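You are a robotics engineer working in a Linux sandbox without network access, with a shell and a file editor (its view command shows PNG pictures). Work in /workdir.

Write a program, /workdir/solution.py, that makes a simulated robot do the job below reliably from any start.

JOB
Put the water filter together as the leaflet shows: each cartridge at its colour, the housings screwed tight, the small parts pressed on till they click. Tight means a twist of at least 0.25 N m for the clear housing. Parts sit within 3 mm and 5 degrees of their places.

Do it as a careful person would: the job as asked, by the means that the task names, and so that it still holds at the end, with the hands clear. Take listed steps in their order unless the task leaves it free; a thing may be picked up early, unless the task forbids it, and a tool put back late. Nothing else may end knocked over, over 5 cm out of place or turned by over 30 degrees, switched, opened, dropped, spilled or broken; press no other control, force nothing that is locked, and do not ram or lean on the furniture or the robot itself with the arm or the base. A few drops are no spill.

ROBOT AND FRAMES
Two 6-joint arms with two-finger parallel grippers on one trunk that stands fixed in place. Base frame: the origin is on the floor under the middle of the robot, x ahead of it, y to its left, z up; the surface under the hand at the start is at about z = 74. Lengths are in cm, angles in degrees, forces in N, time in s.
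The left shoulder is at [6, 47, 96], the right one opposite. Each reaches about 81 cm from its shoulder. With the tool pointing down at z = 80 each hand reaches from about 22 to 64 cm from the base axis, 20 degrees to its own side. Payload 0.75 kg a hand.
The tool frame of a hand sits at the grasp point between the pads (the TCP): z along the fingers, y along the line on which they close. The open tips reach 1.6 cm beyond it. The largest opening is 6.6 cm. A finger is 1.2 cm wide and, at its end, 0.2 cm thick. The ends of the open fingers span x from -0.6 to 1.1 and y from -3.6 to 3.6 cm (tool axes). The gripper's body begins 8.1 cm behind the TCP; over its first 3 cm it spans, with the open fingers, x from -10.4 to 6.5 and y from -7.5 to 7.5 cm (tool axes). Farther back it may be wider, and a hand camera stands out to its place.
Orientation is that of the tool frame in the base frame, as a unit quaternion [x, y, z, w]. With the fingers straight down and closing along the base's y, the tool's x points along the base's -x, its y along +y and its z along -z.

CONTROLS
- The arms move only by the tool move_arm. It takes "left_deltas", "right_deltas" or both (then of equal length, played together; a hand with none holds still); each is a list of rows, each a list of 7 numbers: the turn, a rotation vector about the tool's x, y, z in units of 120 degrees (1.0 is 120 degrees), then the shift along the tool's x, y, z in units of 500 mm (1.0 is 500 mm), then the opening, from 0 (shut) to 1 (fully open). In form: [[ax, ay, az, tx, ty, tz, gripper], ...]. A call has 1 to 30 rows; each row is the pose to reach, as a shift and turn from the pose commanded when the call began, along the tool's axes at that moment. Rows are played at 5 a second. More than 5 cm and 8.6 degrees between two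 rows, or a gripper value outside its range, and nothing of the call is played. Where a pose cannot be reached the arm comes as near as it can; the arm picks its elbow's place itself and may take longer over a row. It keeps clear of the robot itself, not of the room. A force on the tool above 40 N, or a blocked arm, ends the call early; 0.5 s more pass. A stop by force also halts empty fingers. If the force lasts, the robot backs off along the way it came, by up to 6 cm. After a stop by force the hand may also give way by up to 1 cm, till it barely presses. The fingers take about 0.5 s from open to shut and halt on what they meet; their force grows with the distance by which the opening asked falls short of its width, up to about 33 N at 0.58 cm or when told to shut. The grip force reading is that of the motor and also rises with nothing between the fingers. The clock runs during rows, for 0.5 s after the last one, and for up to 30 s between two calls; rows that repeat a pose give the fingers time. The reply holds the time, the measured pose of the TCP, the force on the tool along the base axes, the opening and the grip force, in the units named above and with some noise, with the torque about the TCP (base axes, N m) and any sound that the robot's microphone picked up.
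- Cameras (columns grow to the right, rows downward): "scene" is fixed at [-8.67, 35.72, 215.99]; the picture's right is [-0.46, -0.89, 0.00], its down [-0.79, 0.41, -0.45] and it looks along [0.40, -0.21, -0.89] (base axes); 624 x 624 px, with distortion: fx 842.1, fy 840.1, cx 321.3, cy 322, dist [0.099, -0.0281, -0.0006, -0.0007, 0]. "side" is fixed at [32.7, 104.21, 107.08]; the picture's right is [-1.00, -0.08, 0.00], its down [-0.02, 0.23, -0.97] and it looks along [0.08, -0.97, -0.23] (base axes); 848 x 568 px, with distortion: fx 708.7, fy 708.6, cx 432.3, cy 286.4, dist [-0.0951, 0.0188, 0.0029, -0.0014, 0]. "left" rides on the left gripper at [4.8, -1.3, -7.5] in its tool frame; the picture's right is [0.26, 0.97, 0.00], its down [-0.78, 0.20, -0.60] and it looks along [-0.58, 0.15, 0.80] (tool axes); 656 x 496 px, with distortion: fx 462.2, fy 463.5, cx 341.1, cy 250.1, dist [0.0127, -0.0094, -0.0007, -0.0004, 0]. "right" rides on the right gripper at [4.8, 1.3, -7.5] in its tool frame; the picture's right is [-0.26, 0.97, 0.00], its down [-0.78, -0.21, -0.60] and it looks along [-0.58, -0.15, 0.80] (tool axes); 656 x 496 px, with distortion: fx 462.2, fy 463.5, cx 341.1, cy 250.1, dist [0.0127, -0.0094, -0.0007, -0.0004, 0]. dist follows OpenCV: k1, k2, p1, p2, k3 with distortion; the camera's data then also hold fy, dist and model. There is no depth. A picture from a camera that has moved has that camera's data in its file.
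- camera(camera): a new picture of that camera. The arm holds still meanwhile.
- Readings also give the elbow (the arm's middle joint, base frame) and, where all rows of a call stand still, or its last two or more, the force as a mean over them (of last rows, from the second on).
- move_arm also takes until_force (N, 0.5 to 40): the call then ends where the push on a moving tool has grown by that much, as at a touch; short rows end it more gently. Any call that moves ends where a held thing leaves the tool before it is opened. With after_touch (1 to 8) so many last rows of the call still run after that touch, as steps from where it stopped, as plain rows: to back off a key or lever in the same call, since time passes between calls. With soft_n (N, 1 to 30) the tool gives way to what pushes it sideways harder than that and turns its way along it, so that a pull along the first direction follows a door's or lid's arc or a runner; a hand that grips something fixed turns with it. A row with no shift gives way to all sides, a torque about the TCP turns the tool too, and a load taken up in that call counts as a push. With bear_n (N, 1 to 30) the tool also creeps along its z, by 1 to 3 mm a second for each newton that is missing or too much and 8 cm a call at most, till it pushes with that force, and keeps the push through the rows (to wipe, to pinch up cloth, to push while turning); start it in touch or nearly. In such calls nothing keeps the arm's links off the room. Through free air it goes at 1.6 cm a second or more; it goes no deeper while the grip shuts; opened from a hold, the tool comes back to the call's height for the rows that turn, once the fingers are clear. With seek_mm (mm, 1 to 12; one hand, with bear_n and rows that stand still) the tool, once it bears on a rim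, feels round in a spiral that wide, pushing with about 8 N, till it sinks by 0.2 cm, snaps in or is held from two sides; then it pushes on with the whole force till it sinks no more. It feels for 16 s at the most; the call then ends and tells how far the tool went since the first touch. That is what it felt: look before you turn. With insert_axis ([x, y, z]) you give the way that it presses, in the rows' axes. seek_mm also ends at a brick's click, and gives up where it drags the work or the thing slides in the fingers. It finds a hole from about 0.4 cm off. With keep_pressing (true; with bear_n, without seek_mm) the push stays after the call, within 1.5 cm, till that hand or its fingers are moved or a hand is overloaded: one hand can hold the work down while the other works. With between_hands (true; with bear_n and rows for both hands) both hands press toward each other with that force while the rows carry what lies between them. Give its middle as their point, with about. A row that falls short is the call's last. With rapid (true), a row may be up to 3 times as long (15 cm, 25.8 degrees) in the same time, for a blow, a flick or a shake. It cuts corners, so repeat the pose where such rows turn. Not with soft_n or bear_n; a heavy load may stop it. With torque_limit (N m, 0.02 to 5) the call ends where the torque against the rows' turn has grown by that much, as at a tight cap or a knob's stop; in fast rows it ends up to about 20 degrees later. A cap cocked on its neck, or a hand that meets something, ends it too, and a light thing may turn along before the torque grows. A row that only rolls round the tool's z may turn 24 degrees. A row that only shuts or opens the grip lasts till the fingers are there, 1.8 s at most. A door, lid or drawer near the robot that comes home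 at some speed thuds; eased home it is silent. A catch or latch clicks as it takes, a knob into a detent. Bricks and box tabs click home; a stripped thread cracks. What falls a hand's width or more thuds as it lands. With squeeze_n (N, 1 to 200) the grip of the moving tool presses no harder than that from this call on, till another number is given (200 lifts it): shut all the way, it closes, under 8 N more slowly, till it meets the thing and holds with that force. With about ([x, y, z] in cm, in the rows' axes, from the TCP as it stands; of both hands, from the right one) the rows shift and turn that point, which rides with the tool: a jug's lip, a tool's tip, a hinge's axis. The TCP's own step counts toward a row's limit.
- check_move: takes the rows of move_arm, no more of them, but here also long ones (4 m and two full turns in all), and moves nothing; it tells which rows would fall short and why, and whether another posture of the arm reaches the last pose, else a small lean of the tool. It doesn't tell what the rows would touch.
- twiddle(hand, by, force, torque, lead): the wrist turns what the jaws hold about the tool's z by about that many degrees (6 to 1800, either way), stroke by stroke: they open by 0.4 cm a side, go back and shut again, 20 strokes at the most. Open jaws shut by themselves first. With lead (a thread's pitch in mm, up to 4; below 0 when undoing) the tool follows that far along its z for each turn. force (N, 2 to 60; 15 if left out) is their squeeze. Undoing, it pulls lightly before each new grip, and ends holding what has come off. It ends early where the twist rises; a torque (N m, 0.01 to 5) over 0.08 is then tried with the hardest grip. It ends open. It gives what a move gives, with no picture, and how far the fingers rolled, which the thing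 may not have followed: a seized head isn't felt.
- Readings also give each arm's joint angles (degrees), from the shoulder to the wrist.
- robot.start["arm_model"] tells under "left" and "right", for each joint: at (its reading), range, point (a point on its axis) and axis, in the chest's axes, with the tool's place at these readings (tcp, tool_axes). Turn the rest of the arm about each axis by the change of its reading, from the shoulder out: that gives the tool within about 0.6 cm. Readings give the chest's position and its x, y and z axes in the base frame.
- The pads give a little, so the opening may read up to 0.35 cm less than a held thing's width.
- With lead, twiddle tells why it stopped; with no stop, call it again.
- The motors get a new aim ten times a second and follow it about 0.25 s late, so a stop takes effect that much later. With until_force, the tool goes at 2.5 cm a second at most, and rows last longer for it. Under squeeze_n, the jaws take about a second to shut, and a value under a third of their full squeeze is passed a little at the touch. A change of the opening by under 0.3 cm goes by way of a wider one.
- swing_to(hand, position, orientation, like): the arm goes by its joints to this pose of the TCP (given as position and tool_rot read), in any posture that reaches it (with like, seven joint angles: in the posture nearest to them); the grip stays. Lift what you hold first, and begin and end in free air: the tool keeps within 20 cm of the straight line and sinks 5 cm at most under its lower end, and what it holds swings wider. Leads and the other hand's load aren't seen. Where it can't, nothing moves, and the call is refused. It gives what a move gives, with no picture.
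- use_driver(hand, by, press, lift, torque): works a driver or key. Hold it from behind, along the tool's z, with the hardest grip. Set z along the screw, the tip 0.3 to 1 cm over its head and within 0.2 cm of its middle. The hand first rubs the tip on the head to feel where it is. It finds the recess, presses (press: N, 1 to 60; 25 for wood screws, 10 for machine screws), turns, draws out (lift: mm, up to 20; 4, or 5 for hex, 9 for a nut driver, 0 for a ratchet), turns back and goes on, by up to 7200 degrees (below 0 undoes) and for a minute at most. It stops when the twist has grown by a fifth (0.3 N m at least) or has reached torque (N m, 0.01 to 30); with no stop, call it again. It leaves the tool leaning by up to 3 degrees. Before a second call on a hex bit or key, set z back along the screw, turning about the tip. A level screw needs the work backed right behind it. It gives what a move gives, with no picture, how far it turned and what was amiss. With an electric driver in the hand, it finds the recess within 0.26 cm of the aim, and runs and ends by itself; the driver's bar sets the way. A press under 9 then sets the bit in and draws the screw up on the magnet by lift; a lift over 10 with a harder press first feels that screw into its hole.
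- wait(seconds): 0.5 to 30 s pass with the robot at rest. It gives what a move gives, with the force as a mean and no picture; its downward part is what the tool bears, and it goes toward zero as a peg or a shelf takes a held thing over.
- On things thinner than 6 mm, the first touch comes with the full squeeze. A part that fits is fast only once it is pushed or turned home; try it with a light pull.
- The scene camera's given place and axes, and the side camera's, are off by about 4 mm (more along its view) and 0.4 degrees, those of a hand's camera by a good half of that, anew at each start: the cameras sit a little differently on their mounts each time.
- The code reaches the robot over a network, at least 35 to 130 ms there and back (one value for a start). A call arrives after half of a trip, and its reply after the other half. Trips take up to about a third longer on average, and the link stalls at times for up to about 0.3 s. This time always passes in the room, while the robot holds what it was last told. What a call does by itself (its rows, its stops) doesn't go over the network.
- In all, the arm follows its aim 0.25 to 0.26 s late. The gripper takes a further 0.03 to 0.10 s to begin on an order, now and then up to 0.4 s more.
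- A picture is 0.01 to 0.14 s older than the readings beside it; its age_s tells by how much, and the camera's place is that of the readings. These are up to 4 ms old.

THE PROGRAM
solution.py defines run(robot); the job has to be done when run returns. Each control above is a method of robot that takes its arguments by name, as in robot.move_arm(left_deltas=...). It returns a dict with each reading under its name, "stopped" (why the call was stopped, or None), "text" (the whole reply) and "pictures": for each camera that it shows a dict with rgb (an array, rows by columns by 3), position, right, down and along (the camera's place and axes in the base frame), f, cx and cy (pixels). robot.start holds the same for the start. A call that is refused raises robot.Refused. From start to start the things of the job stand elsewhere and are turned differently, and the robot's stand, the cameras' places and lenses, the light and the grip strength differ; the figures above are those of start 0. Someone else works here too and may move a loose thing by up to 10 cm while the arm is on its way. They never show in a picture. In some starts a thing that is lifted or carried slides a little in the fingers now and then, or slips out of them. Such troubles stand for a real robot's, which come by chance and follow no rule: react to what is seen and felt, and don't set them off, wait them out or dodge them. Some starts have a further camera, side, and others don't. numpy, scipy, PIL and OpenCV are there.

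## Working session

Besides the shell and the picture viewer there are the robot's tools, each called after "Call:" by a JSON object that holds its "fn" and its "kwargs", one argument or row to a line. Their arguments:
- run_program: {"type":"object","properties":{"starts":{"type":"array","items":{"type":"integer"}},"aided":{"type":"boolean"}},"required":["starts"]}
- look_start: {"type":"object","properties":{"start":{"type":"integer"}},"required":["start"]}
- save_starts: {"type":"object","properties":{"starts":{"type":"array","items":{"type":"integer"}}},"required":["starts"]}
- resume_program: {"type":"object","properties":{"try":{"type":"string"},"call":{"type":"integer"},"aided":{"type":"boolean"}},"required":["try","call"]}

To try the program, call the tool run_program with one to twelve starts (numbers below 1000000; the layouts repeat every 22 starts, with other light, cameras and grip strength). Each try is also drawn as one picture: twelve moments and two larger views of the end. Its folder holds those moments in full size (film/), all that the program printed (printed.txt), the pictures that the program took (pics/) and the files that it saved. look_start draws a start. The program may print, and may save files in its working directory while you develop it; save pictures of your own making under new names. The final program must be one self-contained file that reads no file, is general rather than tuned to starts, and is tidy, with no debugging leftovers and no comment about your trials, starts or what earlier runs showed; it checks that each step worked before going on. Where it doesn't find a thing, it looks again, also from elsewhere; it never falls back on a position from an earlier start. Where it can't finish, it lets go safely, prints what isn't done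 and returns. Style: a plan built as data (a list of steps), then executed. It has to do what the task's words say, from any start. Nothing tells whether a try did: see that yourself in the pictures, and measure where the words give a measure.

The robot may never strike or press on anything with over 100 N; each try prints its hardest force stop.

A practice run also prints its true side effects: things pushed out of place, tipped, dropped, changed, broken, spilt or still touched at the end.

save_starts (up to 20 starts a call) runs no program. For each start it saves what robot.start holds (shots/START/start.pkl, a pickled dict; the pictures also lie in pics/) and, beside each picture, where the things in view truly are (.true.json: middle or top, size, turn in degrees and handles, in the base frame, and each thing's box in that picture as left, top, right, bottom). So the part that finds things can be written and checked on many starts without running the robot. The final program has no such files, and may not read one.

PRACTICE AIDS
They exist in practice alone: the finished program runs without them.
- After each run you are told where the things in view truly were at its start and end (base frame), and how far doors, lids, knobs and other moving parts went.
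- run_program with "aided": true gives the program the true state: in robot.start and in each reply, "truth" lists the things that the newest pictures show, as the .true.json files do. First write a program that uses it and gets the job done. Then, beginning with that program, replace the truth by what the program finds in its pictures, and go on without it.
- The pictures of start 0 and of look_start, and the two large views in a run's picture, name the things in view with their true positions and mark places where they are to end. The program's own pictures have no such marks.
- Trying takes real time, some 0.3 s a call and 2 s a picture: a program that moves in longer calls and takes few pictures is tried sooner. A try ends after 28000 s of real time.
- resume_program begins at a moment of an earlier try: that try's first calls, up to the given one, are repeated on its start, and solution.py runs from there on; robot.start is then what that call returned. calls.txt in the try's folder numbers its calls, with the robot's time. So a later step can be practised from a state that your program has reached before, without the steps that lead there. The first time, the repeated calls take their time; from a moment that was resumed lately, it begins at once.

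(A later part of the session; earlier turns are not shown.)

```bash
cd /workdir; cat runs/025_start4/log.txt | cut -c1-260 | head -300
```

```text
  40 survey 0.31 0.80 [56.82 8.47 77.65] -90.69 ([1.24 -0.05 -0.20 -3.87 0.05 -2.21] [0.09 0.15 -0.33 -1.07 1.17 1.88])
  40 found red seal 0.81 ([53.33 43.73 75.65] [0.00 0.00 1.00] 0.00)
  40 found red seal 0.75 ([61.92 46.02 75.65] [0.00 0.00 1.00] 0.00)
  40 found red seal 0.55 ([70.83 48.47 75.65] [0.00 0.00 1.00] 0.00)
  40 found orange cartridge 0.78 ([64.37 33.58 74.05] [0.00 0.00 1.00] 0.00)
  40 found black cartridge 0.57 ([37.60 28.15 74.05] [0.00 0.00 1.00] 0.00)
  40 found white cartridge 0.48 ([35.50 40.40 74.05] [0.00 0.00 1.00] 0.00)
  40 found clear housing 0.74 ([66.83 -19.28 74.05] [0.00 0.00 1.00] 0.00)
  40 found clear housing 0.72 ([46.53 -19.12 74.05] [0.00 0.00 1.00] 0.00)
  40 found clear housing 0.69 ([44.60 -4.58 74.05] [0.00 0.00 1.00] 0.00)
  40 found blue end cap 0.71 ([50.38 32.53 74.05] [0.00 0.00 1.00] 0.00)
  40 found blue end cap 0.68 ([28.33 1.72 74.05] [0.00 0.00 1.00] 0.00)
  40 found blue end cap 0.48 ([36.20 14.85 74.05] [0.00 0.00 1.00] 0.00)
  40 found yellow drain cap 0.80 ([35.15 -2.32 74.05] [0.00 0.00 1.00] 0.00)
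  40 found green elbow 0.68 ([58.62 -21.57 74.05] [0.00 0.00 1.00] -130.00)
  40 found black knob 0.50 ([31.65 -31.35 74.05] [0.00 0.00 1.00] 0.00)
  40 found chrome spout 0.24 ([35.50 -12.80 74.05] [0.00 0.00 1.00] -135.00)
== checkpoint 40 t=47.7 real=59 None mem=451 cpu=9
  40 too far [0 0 0 0 0 0 0] False
  40 early ()
== checkpoint 40 t=47.7 real=60 ('seal', 'red', (5.0, 2.5), 0) mem=451 cpu=11
  40 pick red seal [53.33 43.73 75.65] left 0.19 34 110 0.23 True
  44 base [0.02 0.01 0.02] 0.08 0.67
  46 locate red seal [-0.03 0.00 0.02] [0.00 -0.00 -0.00] 0.76 0.89 1.00
  50 locate red seal [-0.04 -0.00 0.04] [-0.00 -0.00 0.00] 0.76 0.77 1.00
  52 at grasp [-0.10 0.08 -0.04] [0.38 0.32 -0.19] [1.20 -1.10 1.80]
  53 closed 5.77 5.86 [-0.10 -0.00 0.01] [0.26 0.34 -0.26]
  55 in hand [0.05 0.08 -0.06] 0.18 free [-0.19 -0.00 -0.07] [4.43 0.39 0.30] 0.80 SLID
  55 next stop 0.03 [59.29 3.45 77.67] True
  60 in hand [-0.06 0.01 0.14] 0.65 free [0.00 -0.00 0.01] [0.10 0.98 -0.22] 0.77 SLID
  71 in hand [-0.03 0.01 0.06] 0.61 free [-0.02 0.01 0.06] [-0.11 0.37 0.10] 0.50 
  71 seal at [0.15 -0.01 0.97] [0.00 0.00 1.00] [5.90 -4.00 -1.90] [0.68 -0.73 -0.00]
  78 base [0.03 0.00 -0.01] -0.06 0.67
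  78 seated red seal [0.01 0.04 -0.01] [-0.31 0.31 0.00] 0.72 0.94
== checkpoint 78 t=113.7 real=126 ('seal', 'red', (-3.5, 2.5), 0) mem=451 cpu=19
  78 pick red seal [61.92 46.02 75.65] left 0.19 26 270 0.07 True
  80 locate red seal [0.06 0.17 0.04] [0.00 -0.00 -0.00] 0.72 0.84 1.00
  84 locate red seal [-0.04 -0.02 0.06] [0.00 -0.00 -0.00] 0.79 0.81 0.82
  87 at grasp [-0.08 0.03 -0.01] [-0.09 0.06 -0.29] [-0.80 -1.20 0.90]
  88 closed 5.73 5.86 [0.01 0.08 0.13] [0.13 -0.06 -0.10]
  90 in hand [-0.04 0.08 0.01] 0.26 free [-0.01 0.02 -0.13] [-3.60 1.21 -0.65] 0.73 SLID
  90 next stop 0.00 [59.41 11.95 77.66] True
  94 in hand [0.01 -0.00 -0.01] 0.73 free [0.01 0.00 -0.01] [0.03 0.04 -0.02] 0.74 
 105 in hand [-0.01 0.07 0.04] 0.38 free [0.02 0.00 -0.01] [-1.93 6.77 -1.89] 0.62 SLID
 105 seal at [0.21 -0.14 1.16] [0.10 -0.07 0.99] [5.30 -2.70 -0.60] [0.83 -0.56 -0.00]
 108 in hand [-0.01 -0.00 0.01] 0.75 free [-0.00 -0.00 0.00] [0.01 0.09 -0.02] 0.75 
 116 in hand [-0.11 0.02 0.00] 0.36 free [0.01 -0.01 -0.01] [-0.27 3.36 0.17] 0.62 SLID
 116 seal at [0.12 -0.06 1.11] [0.05 -0.04 1.00] [4.40 -2.00 -0.80] [0.81 -0.59 -0.00]
 119 in hand [-0.00 0.00 0.01] 0.77 free [0.01 0.00 -0.02] [0.10 0.23 0.17] 0.77 
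 128 in hand [-0.00 0.00 0.00] 0.61 free [-0.00 0.00 0.01] [0.02 -0.01 -0.02] 0.60 
 128 seal at [-0.08 0.04 1.07] [-0.00 -0.00 1.00] [5.20 -3.40 -1.50] [0.81 -0.59 -0.00]
 135 base [-0.04 0.02 0.04] 0.09 0.69
 135 seated red seal [-0.04 0.00 -0.02] [-0.29 0.05 0.00] 0.72 0.91
== checkpoint 135 t=183.6 real=206 ('seal', 'red', (-12.0, 2.5), 0) mem=451 cpu=26
 135 pick red seal [70.83 48.47 75.65] left 0.19 41 310 0.95 True
 137 locate red seal [-0.09 0.23 0.06] [0.00 -0.00 -0.00] 0.72 0.85 1.00
 141 locate red seal [-0.09 -0.03 0.09] [0.00 0.00 -0.00] 0.74 0.74 1.00
 145 at grasp [0.03 0.05 0.06] [0.10 0.01 0.09] [-5.00 -1.70 1.20]
 146 closed 5.81 5.86 [0.01 0.05 0.05] [-0.06 -0.10 0.10]
 148 in hand [-0.11 -0.08 0.05] 0.47 free [-0.04 0.01 -0.11] [1.07 1.11 -0.97] 0.77 SLID
 148 next stop 0.19 [59.45 20.47 77.70] True
 152 in hand [-0.01 0.00 0.02] 0.84 free [-0.02 0.00 0.03] [0.00 -0.04 -0.00] 0.85 
 163 in hand [-0.04 0.00 0.08] 0.64 free [-0.02 0.00 0.03] [0.00 0.35 0.01] 0.69 
 163 seal at [-0.04 -0.02 1.04] [-0.00 0.00 1.00] [-1.20 0.50 2.70] [-0.01 -1.00 -0.00]
 170 base [0.00 0.03 0.01] 0.10 0.68
 170 seated red seal [-0.00 -0.01 -0.02] [-0.12 0.33 -0.00] 0.72 0.90
== checkpoint 170 t=231.1 real=255 ('cartridge', 'orange', (5.0, 2.5), 0) mem=451 cpu=30
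 170 pick orange cartridge [64.37 33.58 74.05] left 6.00 34 340 0.39 True
 172 locate orange cartridge [0.01 0.05 0.00] [0.00 -0.00 -0.00] 0.75 0.88 1.00
 176 locate orange cartridge [0.02 0.01 -0.00] [0.00 -0.00 -0.00] 0.71 0.84 0.73
 180 at grasp [0.07 0.20 -0.03] [0.14 -0.14 0.02] [-3.60 -0.10 1.00]
 181 closed 3.77 3.90 [0.02 0.20 -0.05] [0.19 -0.09 0.02]
 183 in hand [-0.06 0.02 -0.03] 0.63 free [-0.03 0.04 -0.05] [-0.20 0.45 0.15] 0.68 
 183 next stop 0.28 [59.28 3.50 77.71] True
 187 in hand [-0.02 0.00 0.02] 0.68 free [0.05 0.01 -0.04] [-0.16 0.55 0.13] 0.74 
 193 offer [0.00 0.00 0.00] [-0.06 0.01 0.93] 1.50 [0.90 -1.30 0.30]
 195 press 6 [-0.05 0.09 -0.07] [4.70 -3.70 8.30] 
 202 base [0.05 -0.07 -0.07] -0.06 0.67
 202 seated orange cartridge [0.01 0.02 -0.01] [0.25 -0.23 -0.00] 0.89 0.90
== checkpoint 202 t=269.0 real=294 ('cartridge', 'black', (-3.5, 2.5), 0) mem=451 cpu=32
 202 pick black cartridge [37.60 28.15 74.05] left 6.00 26 230 0.08 True
 204 locate black cartridge [0.36 -0.06 -0.05] [-0.00 -0.00 0.00] 0.86 0.89 1.00
 208 locate black cartridge [-0.01 -0.00 -0.00] [0.00 -0.00 0.00] 0.79 0.84 0.67
 211 at grasp [-0.05 0.02 0.03] [-0.06 0.45 -0.05] [-0.30 1.00 0.80]
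 212 closed 3.76 3.90 [-0.03 0.08 0.01] [0.01 0.37 -0.01]
 214 in hand [-0.10 0.01 0.03] 0.59 free [-0.03 -0.04 0.00] [0.55 0.82 -0.30] 0.71 SLID
 214 next stop 0.00 [59.40 11.93 77.64] True
 218 in hand [0.00 0.00 0.01] 0.62 free [-0.04 0.01 0.03] [-0.13 -0.51 0.10] 0.63 
 224 offer [0.00 0.00 0.00] [0.01 -0.14 0.87] 1.50 [0.80 -0.40 0.50]
 226 press 6 [0.09 0.03 -0.03] [0.00 -0.80 10.90] 
 233 base [-0.03 0.05 0.03] -0.05 0.70
 233 seated black cartridge [0.05 0.09 -0.04] [0.12 0.00 -0.00] 0.82 0.86
== checkpoint 233 t=311.7 real=332 ('cartridge', 'white', (-12.0, 2.5), 0) mem=451 cpu=34
 233 pick white cartridge [35.50 40.40 74.05] left 6.00 26 250 0.11 True
 235 locate white cartridge [0.18 -0.12 -0.02] [0.00 -0.00 -0.00] 0.64 0.86 1.00
 239 locate white cartridge [0.05 -0.01 -0.02] [0.00 -0.00 -0.00] 0.71 0.86 0.68
 243 at grasp [0.01 0.08 -0.02] [0.06 -0.22 0.21] [1.40 -0.70 -1.80]
 244 closed 3.70 3.90 [-0.04 0.13 -0.12] [0.19 0.08 0.37]
 246 in hand [-0.09 0.05 -0.03] 0.63 free [0.00 0.02 -0.10] [0.09 0.61 -0.04] 0.74 
 246 next stop 0.00 [59.46 20.47 77.67] True
 250 in hand [0.11 -0.03 -0.13] 0.22 free [1.06 0.03 -1.41] [-0.35 22.99 0.27] 0.37 SLID
 250 TROUBLE a pose is out of reach
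 254 next stop 0.24 [59.46 20.47 77.67] True
 258 in hand [-0.05 0.00 -0.10] 0.10 free [0.73 0.05 1.07] [-0.10 -2.06 0.10] 0.35 SLID
 261 offer [0.00 0.00 0.00] [0.13 0.05 0.99] 1.50 [-0.90 0.60 2.10]
 263 press 6 [-0.31 1.65 -1.61] [0.00 0.60 4.10] 
 270 base [-0.01 0.01 0.03] 0.13 0.52
 270 seated white cartridge [-0.13 -0.06 1.56] [-0.89 0.47 0.00] 0.21 0.16
 270 TROUBLE the white cartridge sits amiss
 275 pick white cartridge [59.36 20.62 79.26] left 6.00 26 60 0.01 True
 279 locate white cartridge [-0.21 0.97 0.79] [-11.60 -11.00 0.06] 0.21 0.41 1.00
 280 pick white cartridge [59.15 21.59 80.05] left 6.00 26 170 0.08 True
 284 locate white cartridge [0.10 0.04 0.07] [-0.07 -1.10 0.00] 0.24 0.14 1.00
 288 locate white cartridge [0.06 -0.01 0.02] [0.18 -0.38 0.00] 0.19 0.04 0.76
 288 TROUBLE the white cartridge is not where it was
 293 found white cartridge 0.51 ([58.64 16.89 77.70] [0.00 0.00 1.00] 0.00)
 293 pick white cartridge [58.64 16.89 77.70] left 6.00 26 320 0.01 True
 297 locate white cartridge [0.10 -0.94 0.14] [-0.02 0.21 0.00] 0.17 0.20 0.96
 301 locate white cartridge [-0.19 -0.02 0.09] [-0.03 -0.44 0.00] 0.18 0.09 0.71
 301 TROUBLE the white cartridge is not where it was
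 306 found white cartridge 0.49 ([58.31 19.35 77.70] [0.00 0.00 1.00] 0.00)
 306 pick white cartridge [58.31 19.35 77.70] left 6.00 26 330 0.01 True
 310 locate white cartridge [0.06 1.67 0.69] [12.68 -11.32 -0.14] 0.23 0.27 0.99
 311 pick white cartridge [58.37 21.02 78.39] left 6.00 26 290 0.01 True
 315 locate white cartridge [0.92 0.15 -0.02] [-0.53 -0.95 -0.00] 0.20 0.15 0.95
 319 locate white cartridge [0.36 -0.19 -0.15] [-0.23 0.08 -0.00] 0.17 0.10 0.78
 322 at grasp [0.02 0.01 0.01] [-0.08 -0.06 0.09] [-2.00 1.50 0.90]
 323 closed 0.01 3.90 [-0.21 0.28 -0.37] [0.36 0.41 0.09]
 323 TROUBLE the fingers did not close well on the white cartridge
 328 pick white cartridge [59.66 20.97 78.22] left 6.00 26 290 0.01 True
 332 locate white cartridge [0.56 0.29 -0.11] [-1.71 -1.22 -0.00] 0.22 0.34 0.92
 336 locate white cartridge [-0.42 -0.40 -0.06] [-1.53 1.35 -0.00] 0.20 0.21 0.73
 339 at grasp [0.03 -0.05 0.06] [-0.10 -0.01 0.13] [-2.70 1.40 -0.10]
 340 closed 0.01 3.90 [-0.18 0.45 -0.50] [0.52 0.88 0.40]
 340 TROUBLE the fingers did not close well on the white cartridge
 345 pick white cartridge [59.80 20.87 78.04] left 6.00 26 300 0.01 True
 349 locate white cartridge [-0.09 -0.22 -0.08] [-0.84 -1.29 -0.00] 0.18 0.23 0.92
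 353 locate white cartridge [0.46 -0.04 -0.03] [-1.89 0.55 -0.00] 0.21 0.08 0.65
 353 TROUBLE the white cartridge is not where it was
 358 found white cartridge 0.69 ([68.40 13.40 76.00] [0.00 1.00 0.00] 90.00)
 358 pick white cartridge [68.40 13.40 76.00] left 6.00 0 0 inf False
 358 TROUBLE no hand can bring the white cartridge there
== end t=503.2 real=513
```

```bash
cd /workdir; cat src/a_kin.py src/b_arm.py src/c_view.py
```

```text
import collections
import copy
import functools
import itertools

import cv2
import numpy as np
from scipy.linalg import block_diag
from scipy.sparse import coo_matrix
from scipy.sparse.csgraph import connected_components
from scipy.spatial import cKDTree
from scipy.spatial.transform import Rotation

# ---------------------------------------------------------------- kinematics
# Lengths are in cm, angles in degrees, forces in N. A pose is (position, rotation matrix).

TABLE = 74.0
UP = np.array([0.0, 0.0, 1.0])
HANDS = ("left", "right")
UPPER_ARM, ARM_CRANK, FOREARM, TOOL_LENGTH = 30.594, 11.31, 30.0, 20.0
JOINT_LOW = np.array([-150.0, -60.0, 16.0, -160.0, 8.0, -165.0])
JOINT_HIGH = np.array([150.0, 68.0, 160.0, 160.0, 122.0, 165.0])
JOINT_STOP = np.array([170.0, 69.8, 168.0, 170.0, 126.0, 169.8])
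JOINT_STIFFNESS = np.array([43.0, 265.0, 227.0, 10.0, 37.0, 10.4])  # N m per rad
FULL_OPENING = 6.6


def rot_z(a):
    c, s = np.cos(np.radians(a)), np.sin(np.radians(a))
    return np.array([[c, -s, 0], [s, c, 0], [0, 0, 1]])


def rot_y(a):
    c, s = np.cos(np.radians(a)), np.sin(np.radians(a))
    return np.array([[c, 0, s], [0, 1, 0], [-s, 0, c]])


def rot_vec(v):
    return cv2.Rodrigues(np.radians(np.asarray(v, float)))[0]


def turn_of(R):
    return Rotation.from_matrix(R).as_rotvec(degrees=True)


def norm(v):
    return np.linalg.norm(v, axis=-1)


def wrap(a):
    return (a + 180.0) % 360.0 - 180.0


def bearing(v):
    return np.degrees(np.arctan2(v[1], v[0]))


def heading(a):
    return rot_z(a)[:, 0]


def tool_rot(azimuth, tilt=0.0):
    """Fingers down, then swung up by tilt toward the azimuth; they close level, the camera is below."""
    return rot_z(azimuth) @ rot_y(180.0 - tilt)


def shoulder(hand):
    return np.array([6.0, 47.0 if hand == "left" else -47.0, 96.0])


def reach_to(points):
    """How far out from the nearer shoulder the points lie."""
    return np.min([norm((points - shoulder(hand))[..., :2]) for hand in HANDS], 0)


def chain(hand, q):
    """The tool's pose, and a point and the axis of each joint."""
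    s = shoulder(hand)
    waist = rot_z(q[0])
    elbow = s + UPPER_ARM * (waist @ rot_y(q[1] + ARM_CRANK))[:, 2]
    fore = waist @ rot_y(q[1] + q[2])
    wrist = elbow + FOREARM * fore[:, 2]
    rolled = fore @ rot_z(q[3])
    bent = rolled @ rot_y(q[4])
    R = bent @ rot_z(q[5])
    points = np.array([s, s, elbow, wrist, wrist, wrist])
    axes = np.array([UP, waist[:, 1], waist[:, 1], fore[:, 2], rolled[:, 1], bent[:, 2]])
    return wrist + TOOL_LENGTH * R[:, 2], R, points, axes


def forward(hand, q):
    return chain(hand, q)[:2]


def jacobian(hand, q):
    """Shift (cm) and turn (rad) of the tool for one radian of each joint."""
    p, _, points, axes = chain(hand, q)
    return np.vstack([np.cross(axes, p - points).T, axes.T])


def inverse(hand, p, R):
    """Joint angles for a pose or for a stack of poses; NaN where the arm is too short."""
    x, y, z = np.moveaxis(p - TOOL_LENGTH * R[..., 2] - shoulder(hand), -1, 0)
    cosine = (x * x + y * y + z * z - UPPER_ARM ** 2 - FOREARM ** 2) / (2 * UPPER_ARM * FOREARM)
    bend, waist = np.arccos(np.where(np.abs(cosine) <= 1, cosine, np.nan)), np.arctan2(y, x)
    lean = np.arctan2(np.hypot(x, y), z) - np.arctan2(FOREARM * np.sin(bend), UPPER_ARM + FOREARM * cosine)
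    c0, s0, c, s = np.cos(waist), np.sin(waist), np.cos(lean + bend), np.sin(lean + bend)
    M = np.moveaxis([[c0 * c, s0 * c, -s], [-s0, c0, 0 * c], [c0 * s, s0 * s, c]], (0, 1), (-2, -1)) @ R
    angles = [waist, lean, bend, np.arctan2(M[..., 1, 2], M[..., 0, 2]), np.arccos(np.clip(M[..., 2, 2], -1, 1)),
              np.arctan2(M[..., 2, 1], -M[..., 2, 0])]
    return np.degrees(np.stack(angles, -1)) + [0, -ARM_CRANK, ARM_CRANK, 0, 0, 0]


def strain(q):
    """How awkward postures are: stretched, near the joints' limits or twisted; infinite out of range."""
    near = np.maximum(1 - np.minimum(q - JOINT_LOW, JOINT_HIGH - q) / [15, 5, 16, 30, 16, 30], 0)
    stretched = np.maximum(52 - q[..., 2], 0) / 14
    cost = 2 * (near ** 2).sum(-1) + stretched ** 2 + 0.4 * np.sin(np.radians(q[..., 3])) ** 2
    return np.where(((q >= JOINT_LOW) & (q <= JOINT_HIGH)).all(-1), cost, np.inf)


class Trouble(Exception):
    """A step did not work as it should."""


# ---------------------------------------------------------------- one arm

class Arm:
    """Moves one arm in true poses: the joints' zero errors, their sag and their friction are allowed for."""

    def __init__(self, robot, hand):
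        self.robot, self.hand = robot, hand
        self.offset = np.zeros(6)  # true joint angles less their readings
        self.bias = np.zeros(6)  # what the model of sag and friction has been seen to miss
        self.way = np.zeros(6)  # the side from which each joint last arrived
        self.heard = ""
        self.read(robot.start)
        self.aim = self.q.copy()
        self.grip = 1.0

    def read(self, reply):
        j = reply[self.hand + "_joint angles"]
        side = -1.0 if self.hand == "left" else 1.0
        q = np.array([side * j[0], j[1], j[3], side * j[4], j[5], side * j[6]])
        J = np.radians(jacobian(self.hand, q)[:3])
        miss = np.array(reply[self.hand + "_position"]) - forward(self.hand, q)[0]
        self.q = q + J.T @ np.linalg.solve(J @ J.T + 0.1 * np.eye(3), miss)
        self.opening = reply[self.hand + "_opening"]
        self.force = np.array(reply[self.hand + "_contact_force"])
        self.torque = np.array(reply[self.hand + "_torque"])

    @property
    def pose(self):
        return forward(self.hand, self.q + self.offset)

    def solve(self, p, R):
        """The readings at which the tool truly has this pose, or None if they are out of range."""
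        q = inverse(self.hand, np.asarray(p, float), R) - self.offset
        return q if np.all(q >= JOINT_LOW) and np.all(q <= JOINT_HIGH) else None

    def aim_for(self, q, way):
        """The aim that brings the joints to q against gravity and friction."""
        out = norm((chain(self.hand, q)[2][3] - shoulder(self.hand))[:2])
        sag = np.array([0, 0.0265 * out, 0.35, 0, 0.004 * out, 0])
        slack = np.array([0.17, 0.2 + 0.0125 * out, 0.32, 0.13, 0.12, 0.08])
        return q - sag + way * slack + self.bias

    def swing(self, p, R):
        """Goes through free air to a pose as read, after which the command is known exactly."""
        self.read(self.robot.swing_to(hand=self.hand, position=[float(v) for v in p],
                                      orientation=Rotation.from_matrix(R).as_quat().tolist()))
        self.aim, self.bias = inverse(self.hand, p, R), np.zeros(6)

    def send(self, aims, grip=None, **options):
        """Plays a row for each set of joint aims, more where they lie far apart; tells if all were played."""
        self.grip = self.grip if grip is None else grip
        steps, last = [], self.aim
        for aim in aims:
            aim = np.minimum(aim, JOINT_STOP)
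            steps += self.arc(last, aim, 4.8, 8.2)
            last = aim
        for k in range(0, len(steps), 30):
            p0, R0 = forward(self.hand, self.aim)
            poses = [forward(self.hand, aim) for aim in steps[k:k + 30]]
            rows = [[float(v) for v in (*turn_of(R0.T @ R) / 120, *R0.T @ (p - p0) / 50, self.grip)]
                    for p, R in poses]
            reply = self.robot.move_arm(**{self.hand + "_deltas": rows}, **options)
            self.read(reply)
            self.heard += str(reply.get("heard", ""))
            if reply["stopped"]:
                self.aim = self.q.copy()
                return False
            self.aim = steps[k:k + 30][-1]
        return True

    def follow(self, path, rest=0, push=(0, 0, 0), **options):
        """Follows a list of joint readings, a row each, with the aim kept ahead by the friction and the push."""
        aims, last = [], self.q
        for q in path:
            self.way = np.clip(0.5 * self.way + (q - last) / 0.12, -1, 1)
            aims.append(self.aim_for(q, self.way) + self.lead(q, push))
            last = q
        return self.send(aims + aims[-1:] * rest, **options)

    def line(self, start, end, step=3.8, turn=6.5):
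        """Joint readings along a straight line between two poses, or None if it leaves the arm's reach."""
        (p0, R0), (p1, R1) = start, end
        v = turn_of(R0.T @ R1)
        count = int(np.ceil(max(norm(p1 - p0) / step, norm(v) / turn, 1)))
        path = [self.solve(p0 + (p1 - p0) * t, R0 @ rot_vec(v * t)) for t in np.arange(1, count + 1) / count]
        return None if any(q is None for q in path) else path

    def arc(self, q0, q1, step=3.8, turn=6.5):
        """Joint readings that run evenly from one posture to another."""
        marks = np.linspace(0, 1, 2 + int(np.abs(q1 - q0).max() / 4))
        poses = [forward(self.hand, q0 + (q1 - q0) * t) for t in marks]
        least = np.abs(q1 - q0).max() / (len(marks) - 1) / (1.8 * turn) + 1e-6
        cost = [max(norm(b[0] - a[0]) / step, norm(turn_of(a[1].T @ b[1])) / turn, least)
                for a, b in itertools.pairwise(poses)]
        done = np.r_[0, np.cumsum(cost)]
        count = int(np.ceil(done[-1]))
        return [q0 + (q1 - q0) * t for t in np.interp(np.arange(1, count + 1) / count * done[-1], done, marks)]

    def error(self, p, R):
        here, turned = self.pose
        return p - here, turn_of(R @ turned.T)

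    def settle(self, p, R, across=0.09, height=0.2, tries=4):
        """Corrects the pose in free air till it is within the tolerances."""
        q = self.solve(p, R)
        for _ in range(tries):
            shift, turn = self.error(p, R)
            if q is None or norm(shift[:2]) < across and abs(shift[2]) < height and norm(turn) < 1.0:
                return
            miss = q - self.q
            self.bias += 0.5 * miss
            self.way = np.where(np.abs(miss) > 0.1, np.sign(miss), self.way)
            self.send([self.aim_for(q, self.way)] * 2)

    def lead(self, q, force):
        """The lead of the joints' aims with which the tool pushes with this force."""
        torques = jacobian(self.hand, q + self.offset)[:3].T @ np.asarray(force, float) / 100
        return np.degrees(torques / JOINT_STIFFNESS)

    def press(self, q, force):
        """Presses down with a force, with the joints aimed at q."""
        self.way = np.sign(self.lead(q, -UP)) * [0, 1, 1, 0, 1, 0]
        return self.send([self.aim_for(q, self.way) + self.lead(q, -force * share * UP) for share in (0.7, 1, 1, 1)])

    def relax(self):
        self.way = np.zeros(6)
        self.send([self.aim_for(self.q, self.way)])

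    def set_grip(self, width, **options):
        self.send([self.aim], min(width / FULL_OPENING, 1.0), **options)


# ---------------------------------------------------------------- pictures

class View:
    """A picture, its lens and the pose of its camera."""

    def __init__(self, picture):
        self.rgb = picture["rgb"]
        self.focal = np.array([picture["f"], picture.get("fy", picture["f"])])
        self.centre = np.array([picture["cx"], picture["cy"]])
        self.dist = np.array(picture.get("dist", np.zeros(5)), float)
        self.p = np.array(picture["position"], float)
        u, _, vt = np.linalg.svd(np.array([picture["right"], picture["down"], picture["along"]]).T)
        self.R = u @ vt
        self.size = np.array(self.rgb.shape[1::-1])
        self.clear = np.ones(self.rgb.shape[:2], np.float32)  # 0 where the fingers hide the room
        self.white = np.full(3, np.percentile(self.rgb, 97))

    def project(self, points):
        c = (np.asarray(points) - self.p) @ self.R
        xy = np.clip(c[..., :2] / np.maximum(c[..., 2:], 0.05), -1.6, 1.6)
        x, y, r = xy[..., 0], xy[..., 1], (xy ** 2).sum(-1)
        k1, k2, p1, p2, _ = self.dist
        s = 1 + k1 * r + k2 * r * r
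        bent = np.stack([x * s + 2 * p1 * x * y + p2 * (r + 2 * x * x),
                         y * s + p1 * (r + 2 * y * y) + 2 * p2 * x * y], -1)
        return bent * self.focal + self.centre

    def slopes(self, pixels):
        K = np.array([[self.focal[0], 0, self.centre[0]], [0, self.focal[1], self.centre[1]], [0, 0, 1]])
        return cv2.undistortPoints(np.asarray(pixels, float).reshape(-1, 1, 2), K, self.dist).reshape(-1, 2)

    def rays(self, pixels):
        xy = self.slopes(pixels)
        d = np.c_[xy, np.ones(len(xy))] @ self.R.T
        return d / norm(d)[:, None]

    def at_height(self, pixels, z):
        d = self.rays(pixels)
        return self.p + d * ((z - self.p[2]) / d[:, 2])[:, None]

    def sample(self, image, pixels):
        """The image's values at these pixels; zero outside it."""
        flat = np.asarray(pixels, np.float32).reshape(-1, 2)
        padded = np.resize(flat, (len(flat) // 500 + 1, 500, 2))
        values = cv2.remap(image, padded, None, cv2.INTER_LINEAR)
        return values.reshape(-1, *image.shape[2:])[:len(flat)].reshape(*pixels.shape[:-1], *image.shape[2:])

    def tones(self):
        """The picture with the white of the filter's base as 1."""
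        return cv2.GaussianBlur((self.rgb / self.white).astype(np.float32), (0, 0), 0.7)

    def hues(self):
        """For each pixel the logarithms of red to green, of blue to green and of the brightness."""
        r, g, b = np.log(self.tones + 0.02).transpose(2, 0, 1)
        return np.dstack([r - g, b - g, np.maximum(np.maximum(r, g), b)])

    def grain(self):
        """For each pixel how clear an edge runs through it, as a vector at twice the angle of its normal."""
        gx, gy = (cv2.Sobel(self.tones, cv2.CV_32F, k, 1 - k, scale=1 / 8) for k in (1, 0))
        xx, xy, yy = (gx * gx).sum(2), (gx * gy).sum(2), (gy * gy).sum(2)
        return np.dstack([xx - yy, 2 * xy]) * (self.clear / (xx + yy + 0.015 ** 2))[..., None]

    def likeness(self, colour, pixels=None):
        """How much like a colour (its hues from and to) the pixels are, from 0 to 1."""
        hues = self.hues if pixels is None else self.sample(self.hues, pixels)
        beyond = np.maximum(np.maximum(colour[0] - hues, hues - colour[1]), 0) / [0.05, 0.06, 0.2]
        return np.exp(-0.5 * (beyond ** 2).sum(-1)).astype(np.float32)

    def normals(self, points, tangents):
        """Pixels of points on edges, and the directions across those edges."""
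        pixels = self.project(points)
        t = self.project(points + 0.01 * tangents) - pixels
        return pixels, t[:, ::-1] * [1, -1] / (norm(t)[:, None] + 1e-9)

    def edges(self, pixels, across, reach, image=None, masked=True):
        """How far along `across` the best edge lies from each pixel, and how clear it is (0 to 1)."""
        steps = np.arange(-reach - 1.5, reach + 1.6, 0.5)
        spots = pixels[:, None] + across[:, None] * steps[:, None]
        profile = self.sample(self.tones if image is None else image, spots)
        change = norm(profile[:, 4:] - profile[:, :-4])
        peak = (change[:, 1:-1] >= change[:, :-2]) & (change[:, 1:-1] > change[:, 2:])
        worth = peak * np.sqrt(change[:, 1:-1]) * np.exp(-0.7 * (steps[3:-3] / reach) ** 2)
        rows, best = np.arange(len(pixels)), worth.argmax(1)
        a, b, c = (change[rows, best + k] for k in range(3))
        found = steps[3:-3][best] + 0.25 * (a - c) / np.minimum(a - 2 * b + c, -1e-6) * peak[rows, best]
        seen = self.sample(self.clear if masked else np.ones_like(self.clear), spots).min(1) > 0.99
        return found, peak[rows, best] * seen * np.clip(b / 0.08 - 0.25, 0, 1)


def refine(misses, weights, x, home, spread, scale, rounds=3):
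    """Robust least squares: the misses are in pixels; x stays within about `spread` of `home`."""
    for _ in range(rounds):
        r = misses(x)
        J = np.array([(misses(x + 1e-3 * e) - r) / 1e-3 for e in np.eye(len(x))]).T
        w = weights / (1 + (r / scale) ** 2) ** 2
        information = J.T @ (J * w[:, None]) + np.diag(1 / spread ** 2)
        x = x - np.linalg.solve(information, J.T @ (w * r) + (x - home) / spread ** 2)
    return x, information
```

```bash
cd /workdir; cat src/d_calib.py src/e_shape.py src/f_parts.py
```

```text
# ---------------------------------------------------------------- hand cameras and calibration

# Cuts through a finger in the tool frame: z, from x, to x, and its inner and outer face beyond half the opening.
FINGER = np.array([[1.64, -0.19, 0.79, 0.0, 0.27], [-2.0, -1.44, 1.56, 0.34, 1.73],
                   [-3.6, -2.0, 2.1, 0.45, 2.4], [-4.8, -2.4, 2.8, 0.45, 2.9], [-8.1, -2.4, 2.8, 0.45, 3.0]])


def finger_corners(opening, side):
    """Corners of one finger in the tool frame, indexed by cut, edge (-x, +x) and face (inner, outer)."""
    return np.array([[[(x, side * (opening / 2 + y), cut[0]) for y in cut[3:]] for x in cut[1:3]] for cut in FINGER])


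def moved_by(pose, x):
    """A pose shifted by x[:3] and turned by x[3:], both along its parent's axes."""
    return pose[0] + x[:3], rot_vec(x[3:6]) @ pose[1]


class HandCamera:
    """The camera on one gripper: where it is said to sit in the tool frame, and where it truly does."""

    def __init__(self, arm):
        self.arm = arm
        self.said = self.mount = self.white = None

    def snap(self):
        view = View(self.arm.robot.camera(camera=self.arm.hand)["pictures"][self.arm.hand])
        view.opening, view.q, view.as_read = self.arm.opening, self.arm.q, (view.p, view.R)
        return view

    def look(self):
        view = self.snap()
        self.read_joints(view)
        self.place(view)
        return view

    def read_joints(self, view):
        """The joint readings at the moment of the picture."""
        R = view.as_read[1] @ self.said[1].T
        q = inverse(self.arm.hand, view.as_read[0] - R @ self.said[0], R)
        if np.abs(q - view.q).max() < 3:
            view.q = q

    def place(self, view):
        """Gives the view its true pose and masks the fingers."""
        p, R = view.tool = forward(self.arm.hand, view.q + self.arm.offset)
        view.p, view.R, view.white = p + R @ self.mount[0], R @ self.mount[1], self.white
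        hidden = np.zeros(view.clear.shape, np.uint8)
        for side in (-1, 1):
            for front, back in itertools.pairwise(finger_corners(view.opening, side)):
                pixels = view.project(p + np.linspace(front, back, 5).reshape(-1, 3) @ R.T)
                cv2.fillConvexPoly(hidden, cv2.convexHull(pixels.round().astype(np.int32)), 1)
        view.clear = 1 - cv2.dilate(hidden, np.ones((7, 7), np.uint8)).astype(np.float32)

    def find_fingers(self, views):
        """Finds the mount from the outline of the open fingers, which stands still while the room changes."""
        tools = [forward(self.arm.hand, view.q) for view in views]
        self.said = (np.mean([R.T @ (v.as_read[0] - p) for v, (p, R) in zip(views, tools)], 0),
                     Rotation.from_matrix([R.T @ v.as_read[1] for v, (_, R) in zip(views, tools)]).mean().as_matrix())
        view = copy.copy(views[0])
        self.white = view.white
        image = (np.mean([v.rgb for v in views], 0) / view.white).astype(np.float32)
        points, tangents = [], []
        for side in (-1, 1):
            c = finger_corners(view.opening, side)
            for a, b, low, high in ((c[0, 0, 0], c[0, 1, 0], 0.2, 0.8), (c[0, 0, 0], c[1, 0, 0], 0.06, 0.9),
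                                    (c[0, 1, 1], c[1, 1, 1], 0.08, 0.7)):
                points += [a + (b - a) * t for t in np.linspace(low, high, 12)]
                tangents += [b - a] * 12
        points, tangents, x = np.array(points), np.array(tangents), np.zeros(6)

        def pixels_at(x):
            view.p, view.R = moved_by(self.said, x)
            return view.project(points)

        for reach in (30, 16, 8, 4, 2):
            pixels_at(x)
            pixels, across = view.normals(points, tangents)
            found, weights = view.edges(pixels, across, reach, cv2.GaussianBlur(image, (0, 0), 1) * 0.5, False)
            x, information = refine(lambda x: ((pixels_at(x) - pixels) * across).sum(1) - found, weights * 0.5,
                                    x, np.zeros(6), np.repeat([0.2, 0.25], 3), reach / 2)
        self.mount = moved_by(self.said, x)
        return information


def track_features(views):
    """Spots seen in several views: for each sighting its view, its spot and its ray's slopes."""
    sift, slopes, looks = cv2.SIFT_create(1200, contrastThreshold=0.02), [], []
    for view in views:
        grey = cv2.cvtColor(view.rgb, cv2.COLOR_RGB2GRAY)
        grey = np.clip(grey * (230 / np.percentile(grey, 98)), 0, 255).astype(np.uint8)
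        spots, look = sift.detectAndCompute(grey, cv2.erode(view.clear, np.ones((15, 15))).astype(np.uint8))
        slopes.append(view.slopes([s.pt for s in spots]) if spots else np.zeros((0, 2)))
        looks.append(np.sqrt(look / look.sum(1, keepdims=True)) if spots else np.zeros((0, 128)))
    first = np.r_[0, np.cumsum([len(s) for s in slopes])]
    links = []
    for i, j in itertools.combinations([k for k, s in enumerate(slopes) if len(s) > 20], 2):
        gap = 2 - 2 * looks[i] @ looks[j].T
        nearest = np.partition(gap, 1, axis=1)
        a = np.flatnonzero(nearest[:, 0] < 0.55 * nearest[:, 1])
        b = gap[a].argmin(1)
        if len(a) >= 20:
            agree = cv2.findEssentialMat(slopes[i][a], slopes[j][b], np.eye(3), cv2.RANSAC, 0.999, 0.002)[1]
            links += list(np.c_[first[i] + a, first[j] + b][agree.ravel() > 0])
    graph = coo_matrix((np.ones(len(links)), np.array(links).T), shape=(first[-1],) * 2)
    spot = connected_components(graph, directed=False)[1]
    seen_by = np.repeat(np.arange(len(views)), np.diff(first))
    count = np.bincount(spot)
    keep = ((count >= 3) & (count == np.bincount(np.unique(np.c_[spot, seen_by], axis=0)[:, 0])))[spot]
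    return seen_by[keep], np.unique(spot[keep], return_inverse=True)[1], np.vstack(slopes)[keep]


def sum_by(index, values):
    total = np.zeros((index.max() + 1, *values.shape[1:]))
    np.add.at(total, index, values)
    return total


def calibrate(cameras, tours):
    """Finds the joints' zero errors and the cameras' mounts with which all views agree.
    Gives the spots that were seen, in the room, and the remaining miss in pixels."""
    prior = block_diag(*[block_diag(np.diag(1 / np.array([1, 1, 1, 4, 4, 4]) ** 2.0), camera.find_fingers(tour))
                         for camera, tour in zip(cameras, tours)])
    for camera, tour in zip(cameras, tours):
        for view in tour:
            camera.read_joints(view)
            camera.place(view)
    views = [view for tour in tours for view in tour]
    seen_by, spot, slopes = track_features(views)

    def poses(x):
        found = []
        for camera, tour, y in zip(cameras, tours, x.reshape(-1, 12)):
            at, turned = moved_by(camera.mount, y[6:])
            found += [(p + R @ at, R @ turned) for p, R in (forward(camera.arm.hand, v.q + y[:6]) for v in tour)]
        return (np.array(part)[seen_by] for part in zip(*found))

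    x = np.zeros(len(prior))
    p, R = poses(x)
    d = np.einsum("nij,nj->ni", R, np.c_[slopes, np.ones(len(slopes))])
    away = np.eye(3) - d[:, :, None] * d[:, None] / (d ** 2).sum(1)[:, None, None]
    points = np.linalg.solve(sum_by(spot, away) + 1e-4 * np.eye(3), sum_by(spot, away @ p[..., None]))[..., 0]
    for round_ in range(12):
        p, R = poses(x)
        c = np.einsum("nji,nj->ni", R, points[spot] - p)
        depth = np.maximum(c[:, 2:], 5)
        r = (c[:, :2] / depth - slopes) * 460
        w = 0.3 * (c[:, 2] > 8) / np.sqrt(1 + (norm(r) / max(0.7, 30 * 0.5 ** round_)) ** 2)
        D = np.concatenate([np.eye(2) / depth[..., None], -(c[:, :2] / depth ** 2)[..., None]], 2)
        D *= 460 * w[:, None, None]
        Jp = D @ R.transpose(0, 2, 1)
        Jx = D @ np.stack([np.einsum("nji,nj->ni", R2, points[spot] - p2) - c
                           for p2, R2 in (poses(x + 1e-3 * e) for e in np.eye(len(x)))], -1) / 1e-3
        JpT, rw = Jp.transpose(0, 2, 1), (r * w[:, None])[..., None]
        own = np.linalg.inv(sum_by(spot, JpT @ Jp) + 1e-3 * np.eye(3))
        mixed, pull = sum_by(spot, JpT @ Jx), sum_by(spot, JpT @ rw)
        S = np.einsum("nab,nac->bc", Jx, Jx) - np.einsum("nab,nac->bc", mixed, own @ mixed) + prior
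        g = np.einsum("nab,nac->b", Jx, rw) - np.einsum("nab,nac->b", mixed, own @ pull) + prior @ x
        step = -np.linalg.solve(S, g)
        x, points = x + step, points - (own @ (pull + (mixed @ step)[..., None]))[..., 0]
    for camera, tour, y in zip(cameras, tours, x.reshape(-1, 12)):
        camera.arm.offset, camera.mount = y[:6], moved_by(camera.mount, y[6:])
        for view in tour:
            camera.place(view)
    return points, np.median(norm(r))


# ---------------------------------------------------------------- shapes in pictures
# A shape is a list of tubes, a row each: one end (3), the other end (3), outer radius, inner radius,
# whether its ends show as edges, and whether it hides what is behind it.

def upright(low, high, outer, inner=0.0, at=(0.0, 0.0), ends=True, opaque=True):
    return [*at, low, *at, high, outer, inner, ends, opaque]


def placed(tubes, pose):
    p, R = pose
    return np.c_[p + tubes[:, :3] @ R.T, p + tubes[:, 3:6] @ R.T, tubes[:, 6:]]


def within(frame, pose):
    """A pose given in a frame, in that frame's parent."""
    return frame[0] + frame[1] @ pose[0], frame[1] @ pose[1]


def relative(frame, pose):
    return frame[1].T @ (pose[0] - frame[0]), frame[1].T @ pose[1]


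def tool_for(pose, held):
    """The pose of the tool that gives a held part this pose."""
    R = pose[1] @ held[1].T
    return pose[0] - R @ held[0], R


def unit(v):
    return v / (norm(v)[..., None] + 1e-12)


def circle(axis, count):
    """Unit vectors round an axis."""
    first = unit(np.cross(axis, [0.21, 0.97, 0.11]))
    a = np.linspace(0, 2 * np.pi, count, endpoint=False)[:, None]
    return np.cos(a) * first + np.sin(a) * np.cross(axis, first)


def grid(*ranges):
    """All combinations of values about zero, for ranges given as (half their width, step)."""
    marks = [np.arange(-int(half / step + 1e-6), int(half / step + 1e-6) + 1) * step for half, step in ranges]
    return np.stack(np.meshgrid(*marks, indexing="ij"), -1).reshape(-1, len(ranges))


def hidden(points, eye, tubes, skin=0.02):
    """Which points lie behind or in a tube as seen from the eye."""
    tubes = tubes[tubes[:, 9] > 0]
    axis, length = unit(tubes[:, 3:6] - tubes[:, :3]), norm(tubes[:, 3:6] - tubes[:, :3])
    start, way = points[:, None] - tubes[:, :3], (eye - points)[:, None]
    s_along, w_along = (start * axis).sum(-1), (way * axis).sum(-1) + 1e-9
    start, way = start - s_along[..., None] * axis, way - w_along[..., None] * axis
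    ends = np.array([skin - s_along, length - skin - s_along]) / w_along
    speed = (way ** 2).sum(-1) + 1e-9
    nearest = -(start * way).sum(-1) / speed
    gap = ((start + nearest[..., None] * way) ** 2).sum(-1)
    outer, inner = (np.sqrt(np.maximum(r ** 2 - gap, 0) / speed)
                    for r in (tubes[:, 6] - skin, (tubes[:, 7] + skin) * (tubes[:, 7] > 0)))
    enter = np.maximum(np.maximum(ends.min(0), nearest - outer), 0)
    leave = np.minimum(np.minimum(ends.max(0), nearest + outer), 1)
    return ((leave > enter) & ((enter < nearest - inner) | (leave > nearest + inner))).any(1)


def visible(view, points, tubes):
    seen = ((points - view.p) @ view.R[:, 2] > 2) & (view.sample(view.clear, view.project(points)) > 0.99)
    seen[seen] = ~hidden(points[seen], view.p, tubes)
    return seen


def outline(view, tubes, others, spacing=7):
    """Points on the edges of tubes that the view can see, and the edges' directions there."""
    points, tangents = [np.zeros((0, 3))], [np.zeros((0, 3))]
    for tube in tubes:
        a, b, outer, inner = tube[:3], tube[3:6], tube[6], tube[7]
        axis, to_eye = unit(b - a), view.p - (a + b) / 2
        per_cm = view.focal[0] / norm(to_eye) / spacing
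        for radius in (outer, inner)[:int(tube[8]) * (1 + (inner > 0))]:
            round_ = circle(axis, int(np.clip(6.3 * radius * per_cm, 10, 48)))
            points += [a + radius * round_, b + radius * round_]
            tangents += [np.cross(axis, round_)] * 2
        flat = to_eye - axis * (to_eye @ axis)
        if norm(flat) > outer * 1.05:
            lean = outer / norm(flat)
            count = int(np.clip(norm(b - a) * per_cm, 1, 16))
            spine = a + (b - a) * (np.arange(count)[:, None] + 0.5) / count
            for side in (-1, 1):
                points.append(spine + outer * (lean * unit(flat) + side * np.sqrt(1 - lean ** 2)
                                               * np.cross(axis, unit(flat))))
                tangents.append(np.tile(axis, (count, 1)))
    points, tangents = np.vstack(points), np.vstack(tangents)
    seen = visible(view, points, np.vstack([tubes, others]))
    return points[seen], tangents[seen]


def skin(tubes, inset=0.0):
    """Points spread over the outside of tubes, or that far inside them."""
    points = []
    for tube in tubes:
        a, b, outer, inner = tube[:3], tube[3:6], tube[6], tube[7]
        round_ = circle(unit(b - a), int(np.clip(6 * outer, 5, 14)))
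        count = int(np.ceil(norm(b - a) / 1.5))
        radius = max(outer - inset, (outer + inner) / 2)
        points += [a + (b - a) * (k + 0.5) / count + radius * round_ for k in range(count)]
        points += [end + (outer + inner) / 2 * round_[::2] for end in (a, b)]
    return np.vstack(points)


def edge_scores(view, tubes, others, shifts, blur):
    """How well the edges of the tubes lie on edges of the picture, for each of many shifts."""
    points, tangents = outline(view, tubes, others, 2.5 * blur)
    if len(points) < 5:
        return np.zeros(len(shifts))
    across = view.normals(points, tangents)[1]
    doubled = np.c_[across[:, 0] ** 2 - across[:, 1] ** 2, 2 * across[:, 0] * across[:, 1]]
    every = len(points) // 120 + 1
    pixels = view.project(points[::every] + shifts[:, None])
    low = np.clip(pixels.min((0, 1)).astype(int) - 12, 0, view.size - 2)
    high = np.clip(pixels.max((0, 1)).astype(int) + 12, low + 2, view.size)
    grain = cv2.GaussianBlur(view.grain[low[1]:high[1], low[0]:high[0]], (0, 0), blur)
    return (view.sample(grain, pixels - low) * doubled[::every]).sum((1, 2)) / (pixels.shape[1] + 4)


def colour_scores(view, tubes, others, shifts, colour):
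    """How much of the tubes has their colour in the picture, for each of many shifts; 0.5 where none shows."""
    points = skin(tubes, 0.2)
    points = points[visible(view, points, others)]
    points = points[::len(points) // 30 + 1]
    if len(points) < 3:
        return np.full(len(shifts), 0.5)
    return view.likeness(colour, view.project(points + shifts[:, None])).mean(1)


def fit_shape(tubes, pose, views, others, spread, reaches=(5, 3, 2), frames=None):
    """Adjusts a shape's pose to the edges in the views; also tells which share of its edge points fits.
    With frames, the pose is in a frame that stood elsewhere in each view, such as a tool's."""
    x, spread = np.zeros(6), np.array(spread, float)
    frames = frames or [(np.zeros(3), np.eye(3))] * len(views)
    for reach in reaches:
        marks = []
        for view, frame in zip(views, frames):
            p, R = within(frame, moved_by(pose, x))
            points, tangents = outline(view, placed(tubes, (p, R)), others)
            if len(points):
                pixels, across = view.normals(points, tangents)
                found, weights = view.edges(pixels, across, reach)
                marks.append((view, frame, (points - p) @ R, pixels + across * found[:, None], across, weights))
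        if not marks:
            return pose, 0.0

        def misses(x):
            return np.concatenate([((view.project(p + points @ R.T) - pixels) * across).sum(1)
                                   for view, frame, points, pixels, across, _ in marks
                                   for p, R in [within(frame, moved_by(pose, x))]])

        weights = np.concatenate([mark[-1] for mark in marks])
        x, _ = refine(misses, weights * 0.3, x, np.zeros(6), spread, reach * 0.6)
    return moved_by(pose, x), float((weights * (np.abs(misses(x)) < 1.2)).sum() / (len(weights) + 12))


# ---------------------------------------------------------------- the filter
# A part's origin is the middle of its underside; the base's is the middle of its top, with x along it.

BASE_SIZE = np.array([35.0, 14.0, 3.6])
SOCKETS = [(-12.0, 2.5), (-3.5, 2.5), (5.0, 2.5)]
PATCH = (-2.4, -4.0)  # a socket's colour patch, from its middle
POSTS = {"elbow": (-15.0, -4.6), "drain cap": (0.8, -4.8), "spout": (13.5, 3.0), "knob": (13.5, -4.0)}
BASE_SHAPE = np.array(
    [upright(0, 1.37, 2.35, 2.0, at) for at in SOCKETS]
    + [upright(0.2, 1.5, 0.48, 0, at, ends=False) for at in SOCKETS]
    + [upright(0, 1.1, radius, 0, at) for at, radius in zip(POSTS.values(), (0.46, 0.39, 0.57, 0.33))])
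SWAN_NECK = ([(0, 0, 3.0)] + [(3 - 3 * np.cos(a), 0, 12.1 + 3 * np.sin(a)) for a in np.linspace(0, np.pi, 7)]
             + [(6, 0, 11)])
SHAPES = {name: np.array(tubes, float) for name, tubes in {
    "seal": [upright(0, 0.38, 2.93, 2.42)],
    "cartridge": [upright(0, 7.8, 1.95, 0.66)],
    "end cap": [upright(0, 0.85, 0.55), upright(0.85, 1.15, 1.7), upright(1.15, 2.28, 0.87)],
    "housing": [upright(0, 1.5, 2.87, 2.4), upright(1.5, 9.7, 2.78, ends=False, opaque=False),
                upright(1.5, 9.3, 2.42, opaque=False)],
    "drain cap": [upright(0, 1.98, 0.97), upright(1.98, 2.16, 0.78)],
    "elbow": [upright(0, 2.79, 1.17), upright(2.79, 3.08, 0.9), [1.1, 0, 2.19, 2.4, 0, 2.19, 0.43, 0, 1, 1]],
    "spout": [upright(0, 2.85, 1.75)] + [[*a, *b, 0.42, 0, 0, 1] for a, b in itertools.pairwise(SWAN_NECK)],
    "knob": [upright(0, 2.15, 1.46), upright(2.15, 2.47, 1.15)],
    "socket": [upright(0, 1.37, 2.35, 2.0)]}.items()}
NOTHING = np.zeros((0, 10))
RACK_HEIGHT, CLUTTER_HEIGHT = 1.6, 11.0

# Colours as ranges of View.hues.
COLOURS = {name: np.array(hues).T for name, hues in {
    "red": [(0.55, 1.4), (-0.45, 0.0), (-1.8, 0.3)],
    "orange": [(0.42, 0.8), (-0.8, -0.36), (-1.4, 0.3)],
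    "yellow": [(0.1, 0.45), (-1.8, -0.7), (-1.2, 0.3)],
    "green": [(-0.9, -0.35), (-0.7, -0.2), (-1.7, 0.2)],
    "blue": [(-1.0, -0.28), (0.38, 1.1), (-1.7, 0.3)],
    "clear": [(-0.4, -0.04), (-0.08, 0.4), (-1.5, -0.3)],
    "black": [(-0.1, 0.12), (-0.16, 0.14), (-2.8, -1.0)],
    "white": [(-0.04, 0.09), (-0.14, 0.06), (-0.7, 0.3)],
    "chrome": [(-0.1, 0.07), (-0.13, 0.12), (-2.5, 0.5)],
    "wood": [(0.15, 0.27), (-0.42, -0.24), (-0.55, 0.1)],
    "brown": [(0.15, 0.36), (-0.24, -0.1), (-2.0, -0.66)]}.items()}
WOOD = np.array([0.83, 0.685, 0.515])  # the table against the white of the base
PARTS = ([("seal", "red")] * 3 + [("cartridge", colour) for colour in ("orange", "black", "white")]
         + [("housing", "clear")] * 3 + [("end cap", "blue")] * 3
         + [("drain cap", "yellow"), ("elbow", "green"), ("knob", "black"), ("spout", "chrome")])
POINTED = ("elbow", "spout")

# For each kind the heights over the base at which it ends, at which it is let go, and of the lip it must clear.
Seat = collections.namedtuple("Seat", "end leave lip")
SEATS = {"seal": Seat(0.0, 0.0, 1.37), "cartridge": Seat(0.0, 0.0, 1.5), "end cap": Seat(6.95, 6.95, 7.8),
         "housing": Seat(0.4, 1.4, 9.25), **dict.fromkeys(POSTS, Seat(0.0, 0.0, 1.1))}
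THREAD_PITCH = 0.33
Step = collections.namedtuple("Step", "kind colour at yaw")


class Part:
    def __init__(self, kind, colour):
        self.kind, self.colour, self.shape = kind, colour, SHAPES[kind]
        self.name = f"{colour} {kind}"
        self.pose = None  # in the room while it is loose and known
        self.seat = self.step = None  # its pose on the base and its step of the plan, once it is fitted
        self.missed_at = np.zeros((0, 3))  # where it seemed to be but was not


def resting(shape, R, at, floor):
    """The pose in which a shape with this turn rests on a floor, its middle over a spot."""
    tubes = placed(shape, (np.zeros(3), R))
    slope = norm(unit(tubes[:, 3:6] - tubes[:, :3])[:, :2])
    lowest = (np.minimum(tubes[:, 2], tubes[:, 5]) - tubes[:, 6] * slope).min()
    return np.r_[np.asarray(at)[:2] - middle(shape, (np.zeros(3), R))[:2], floor - lowest], R


def middle(shape, pose):
    return pose[0] + pose[1][:, 2] * shape[:, 5].max() / 2
```

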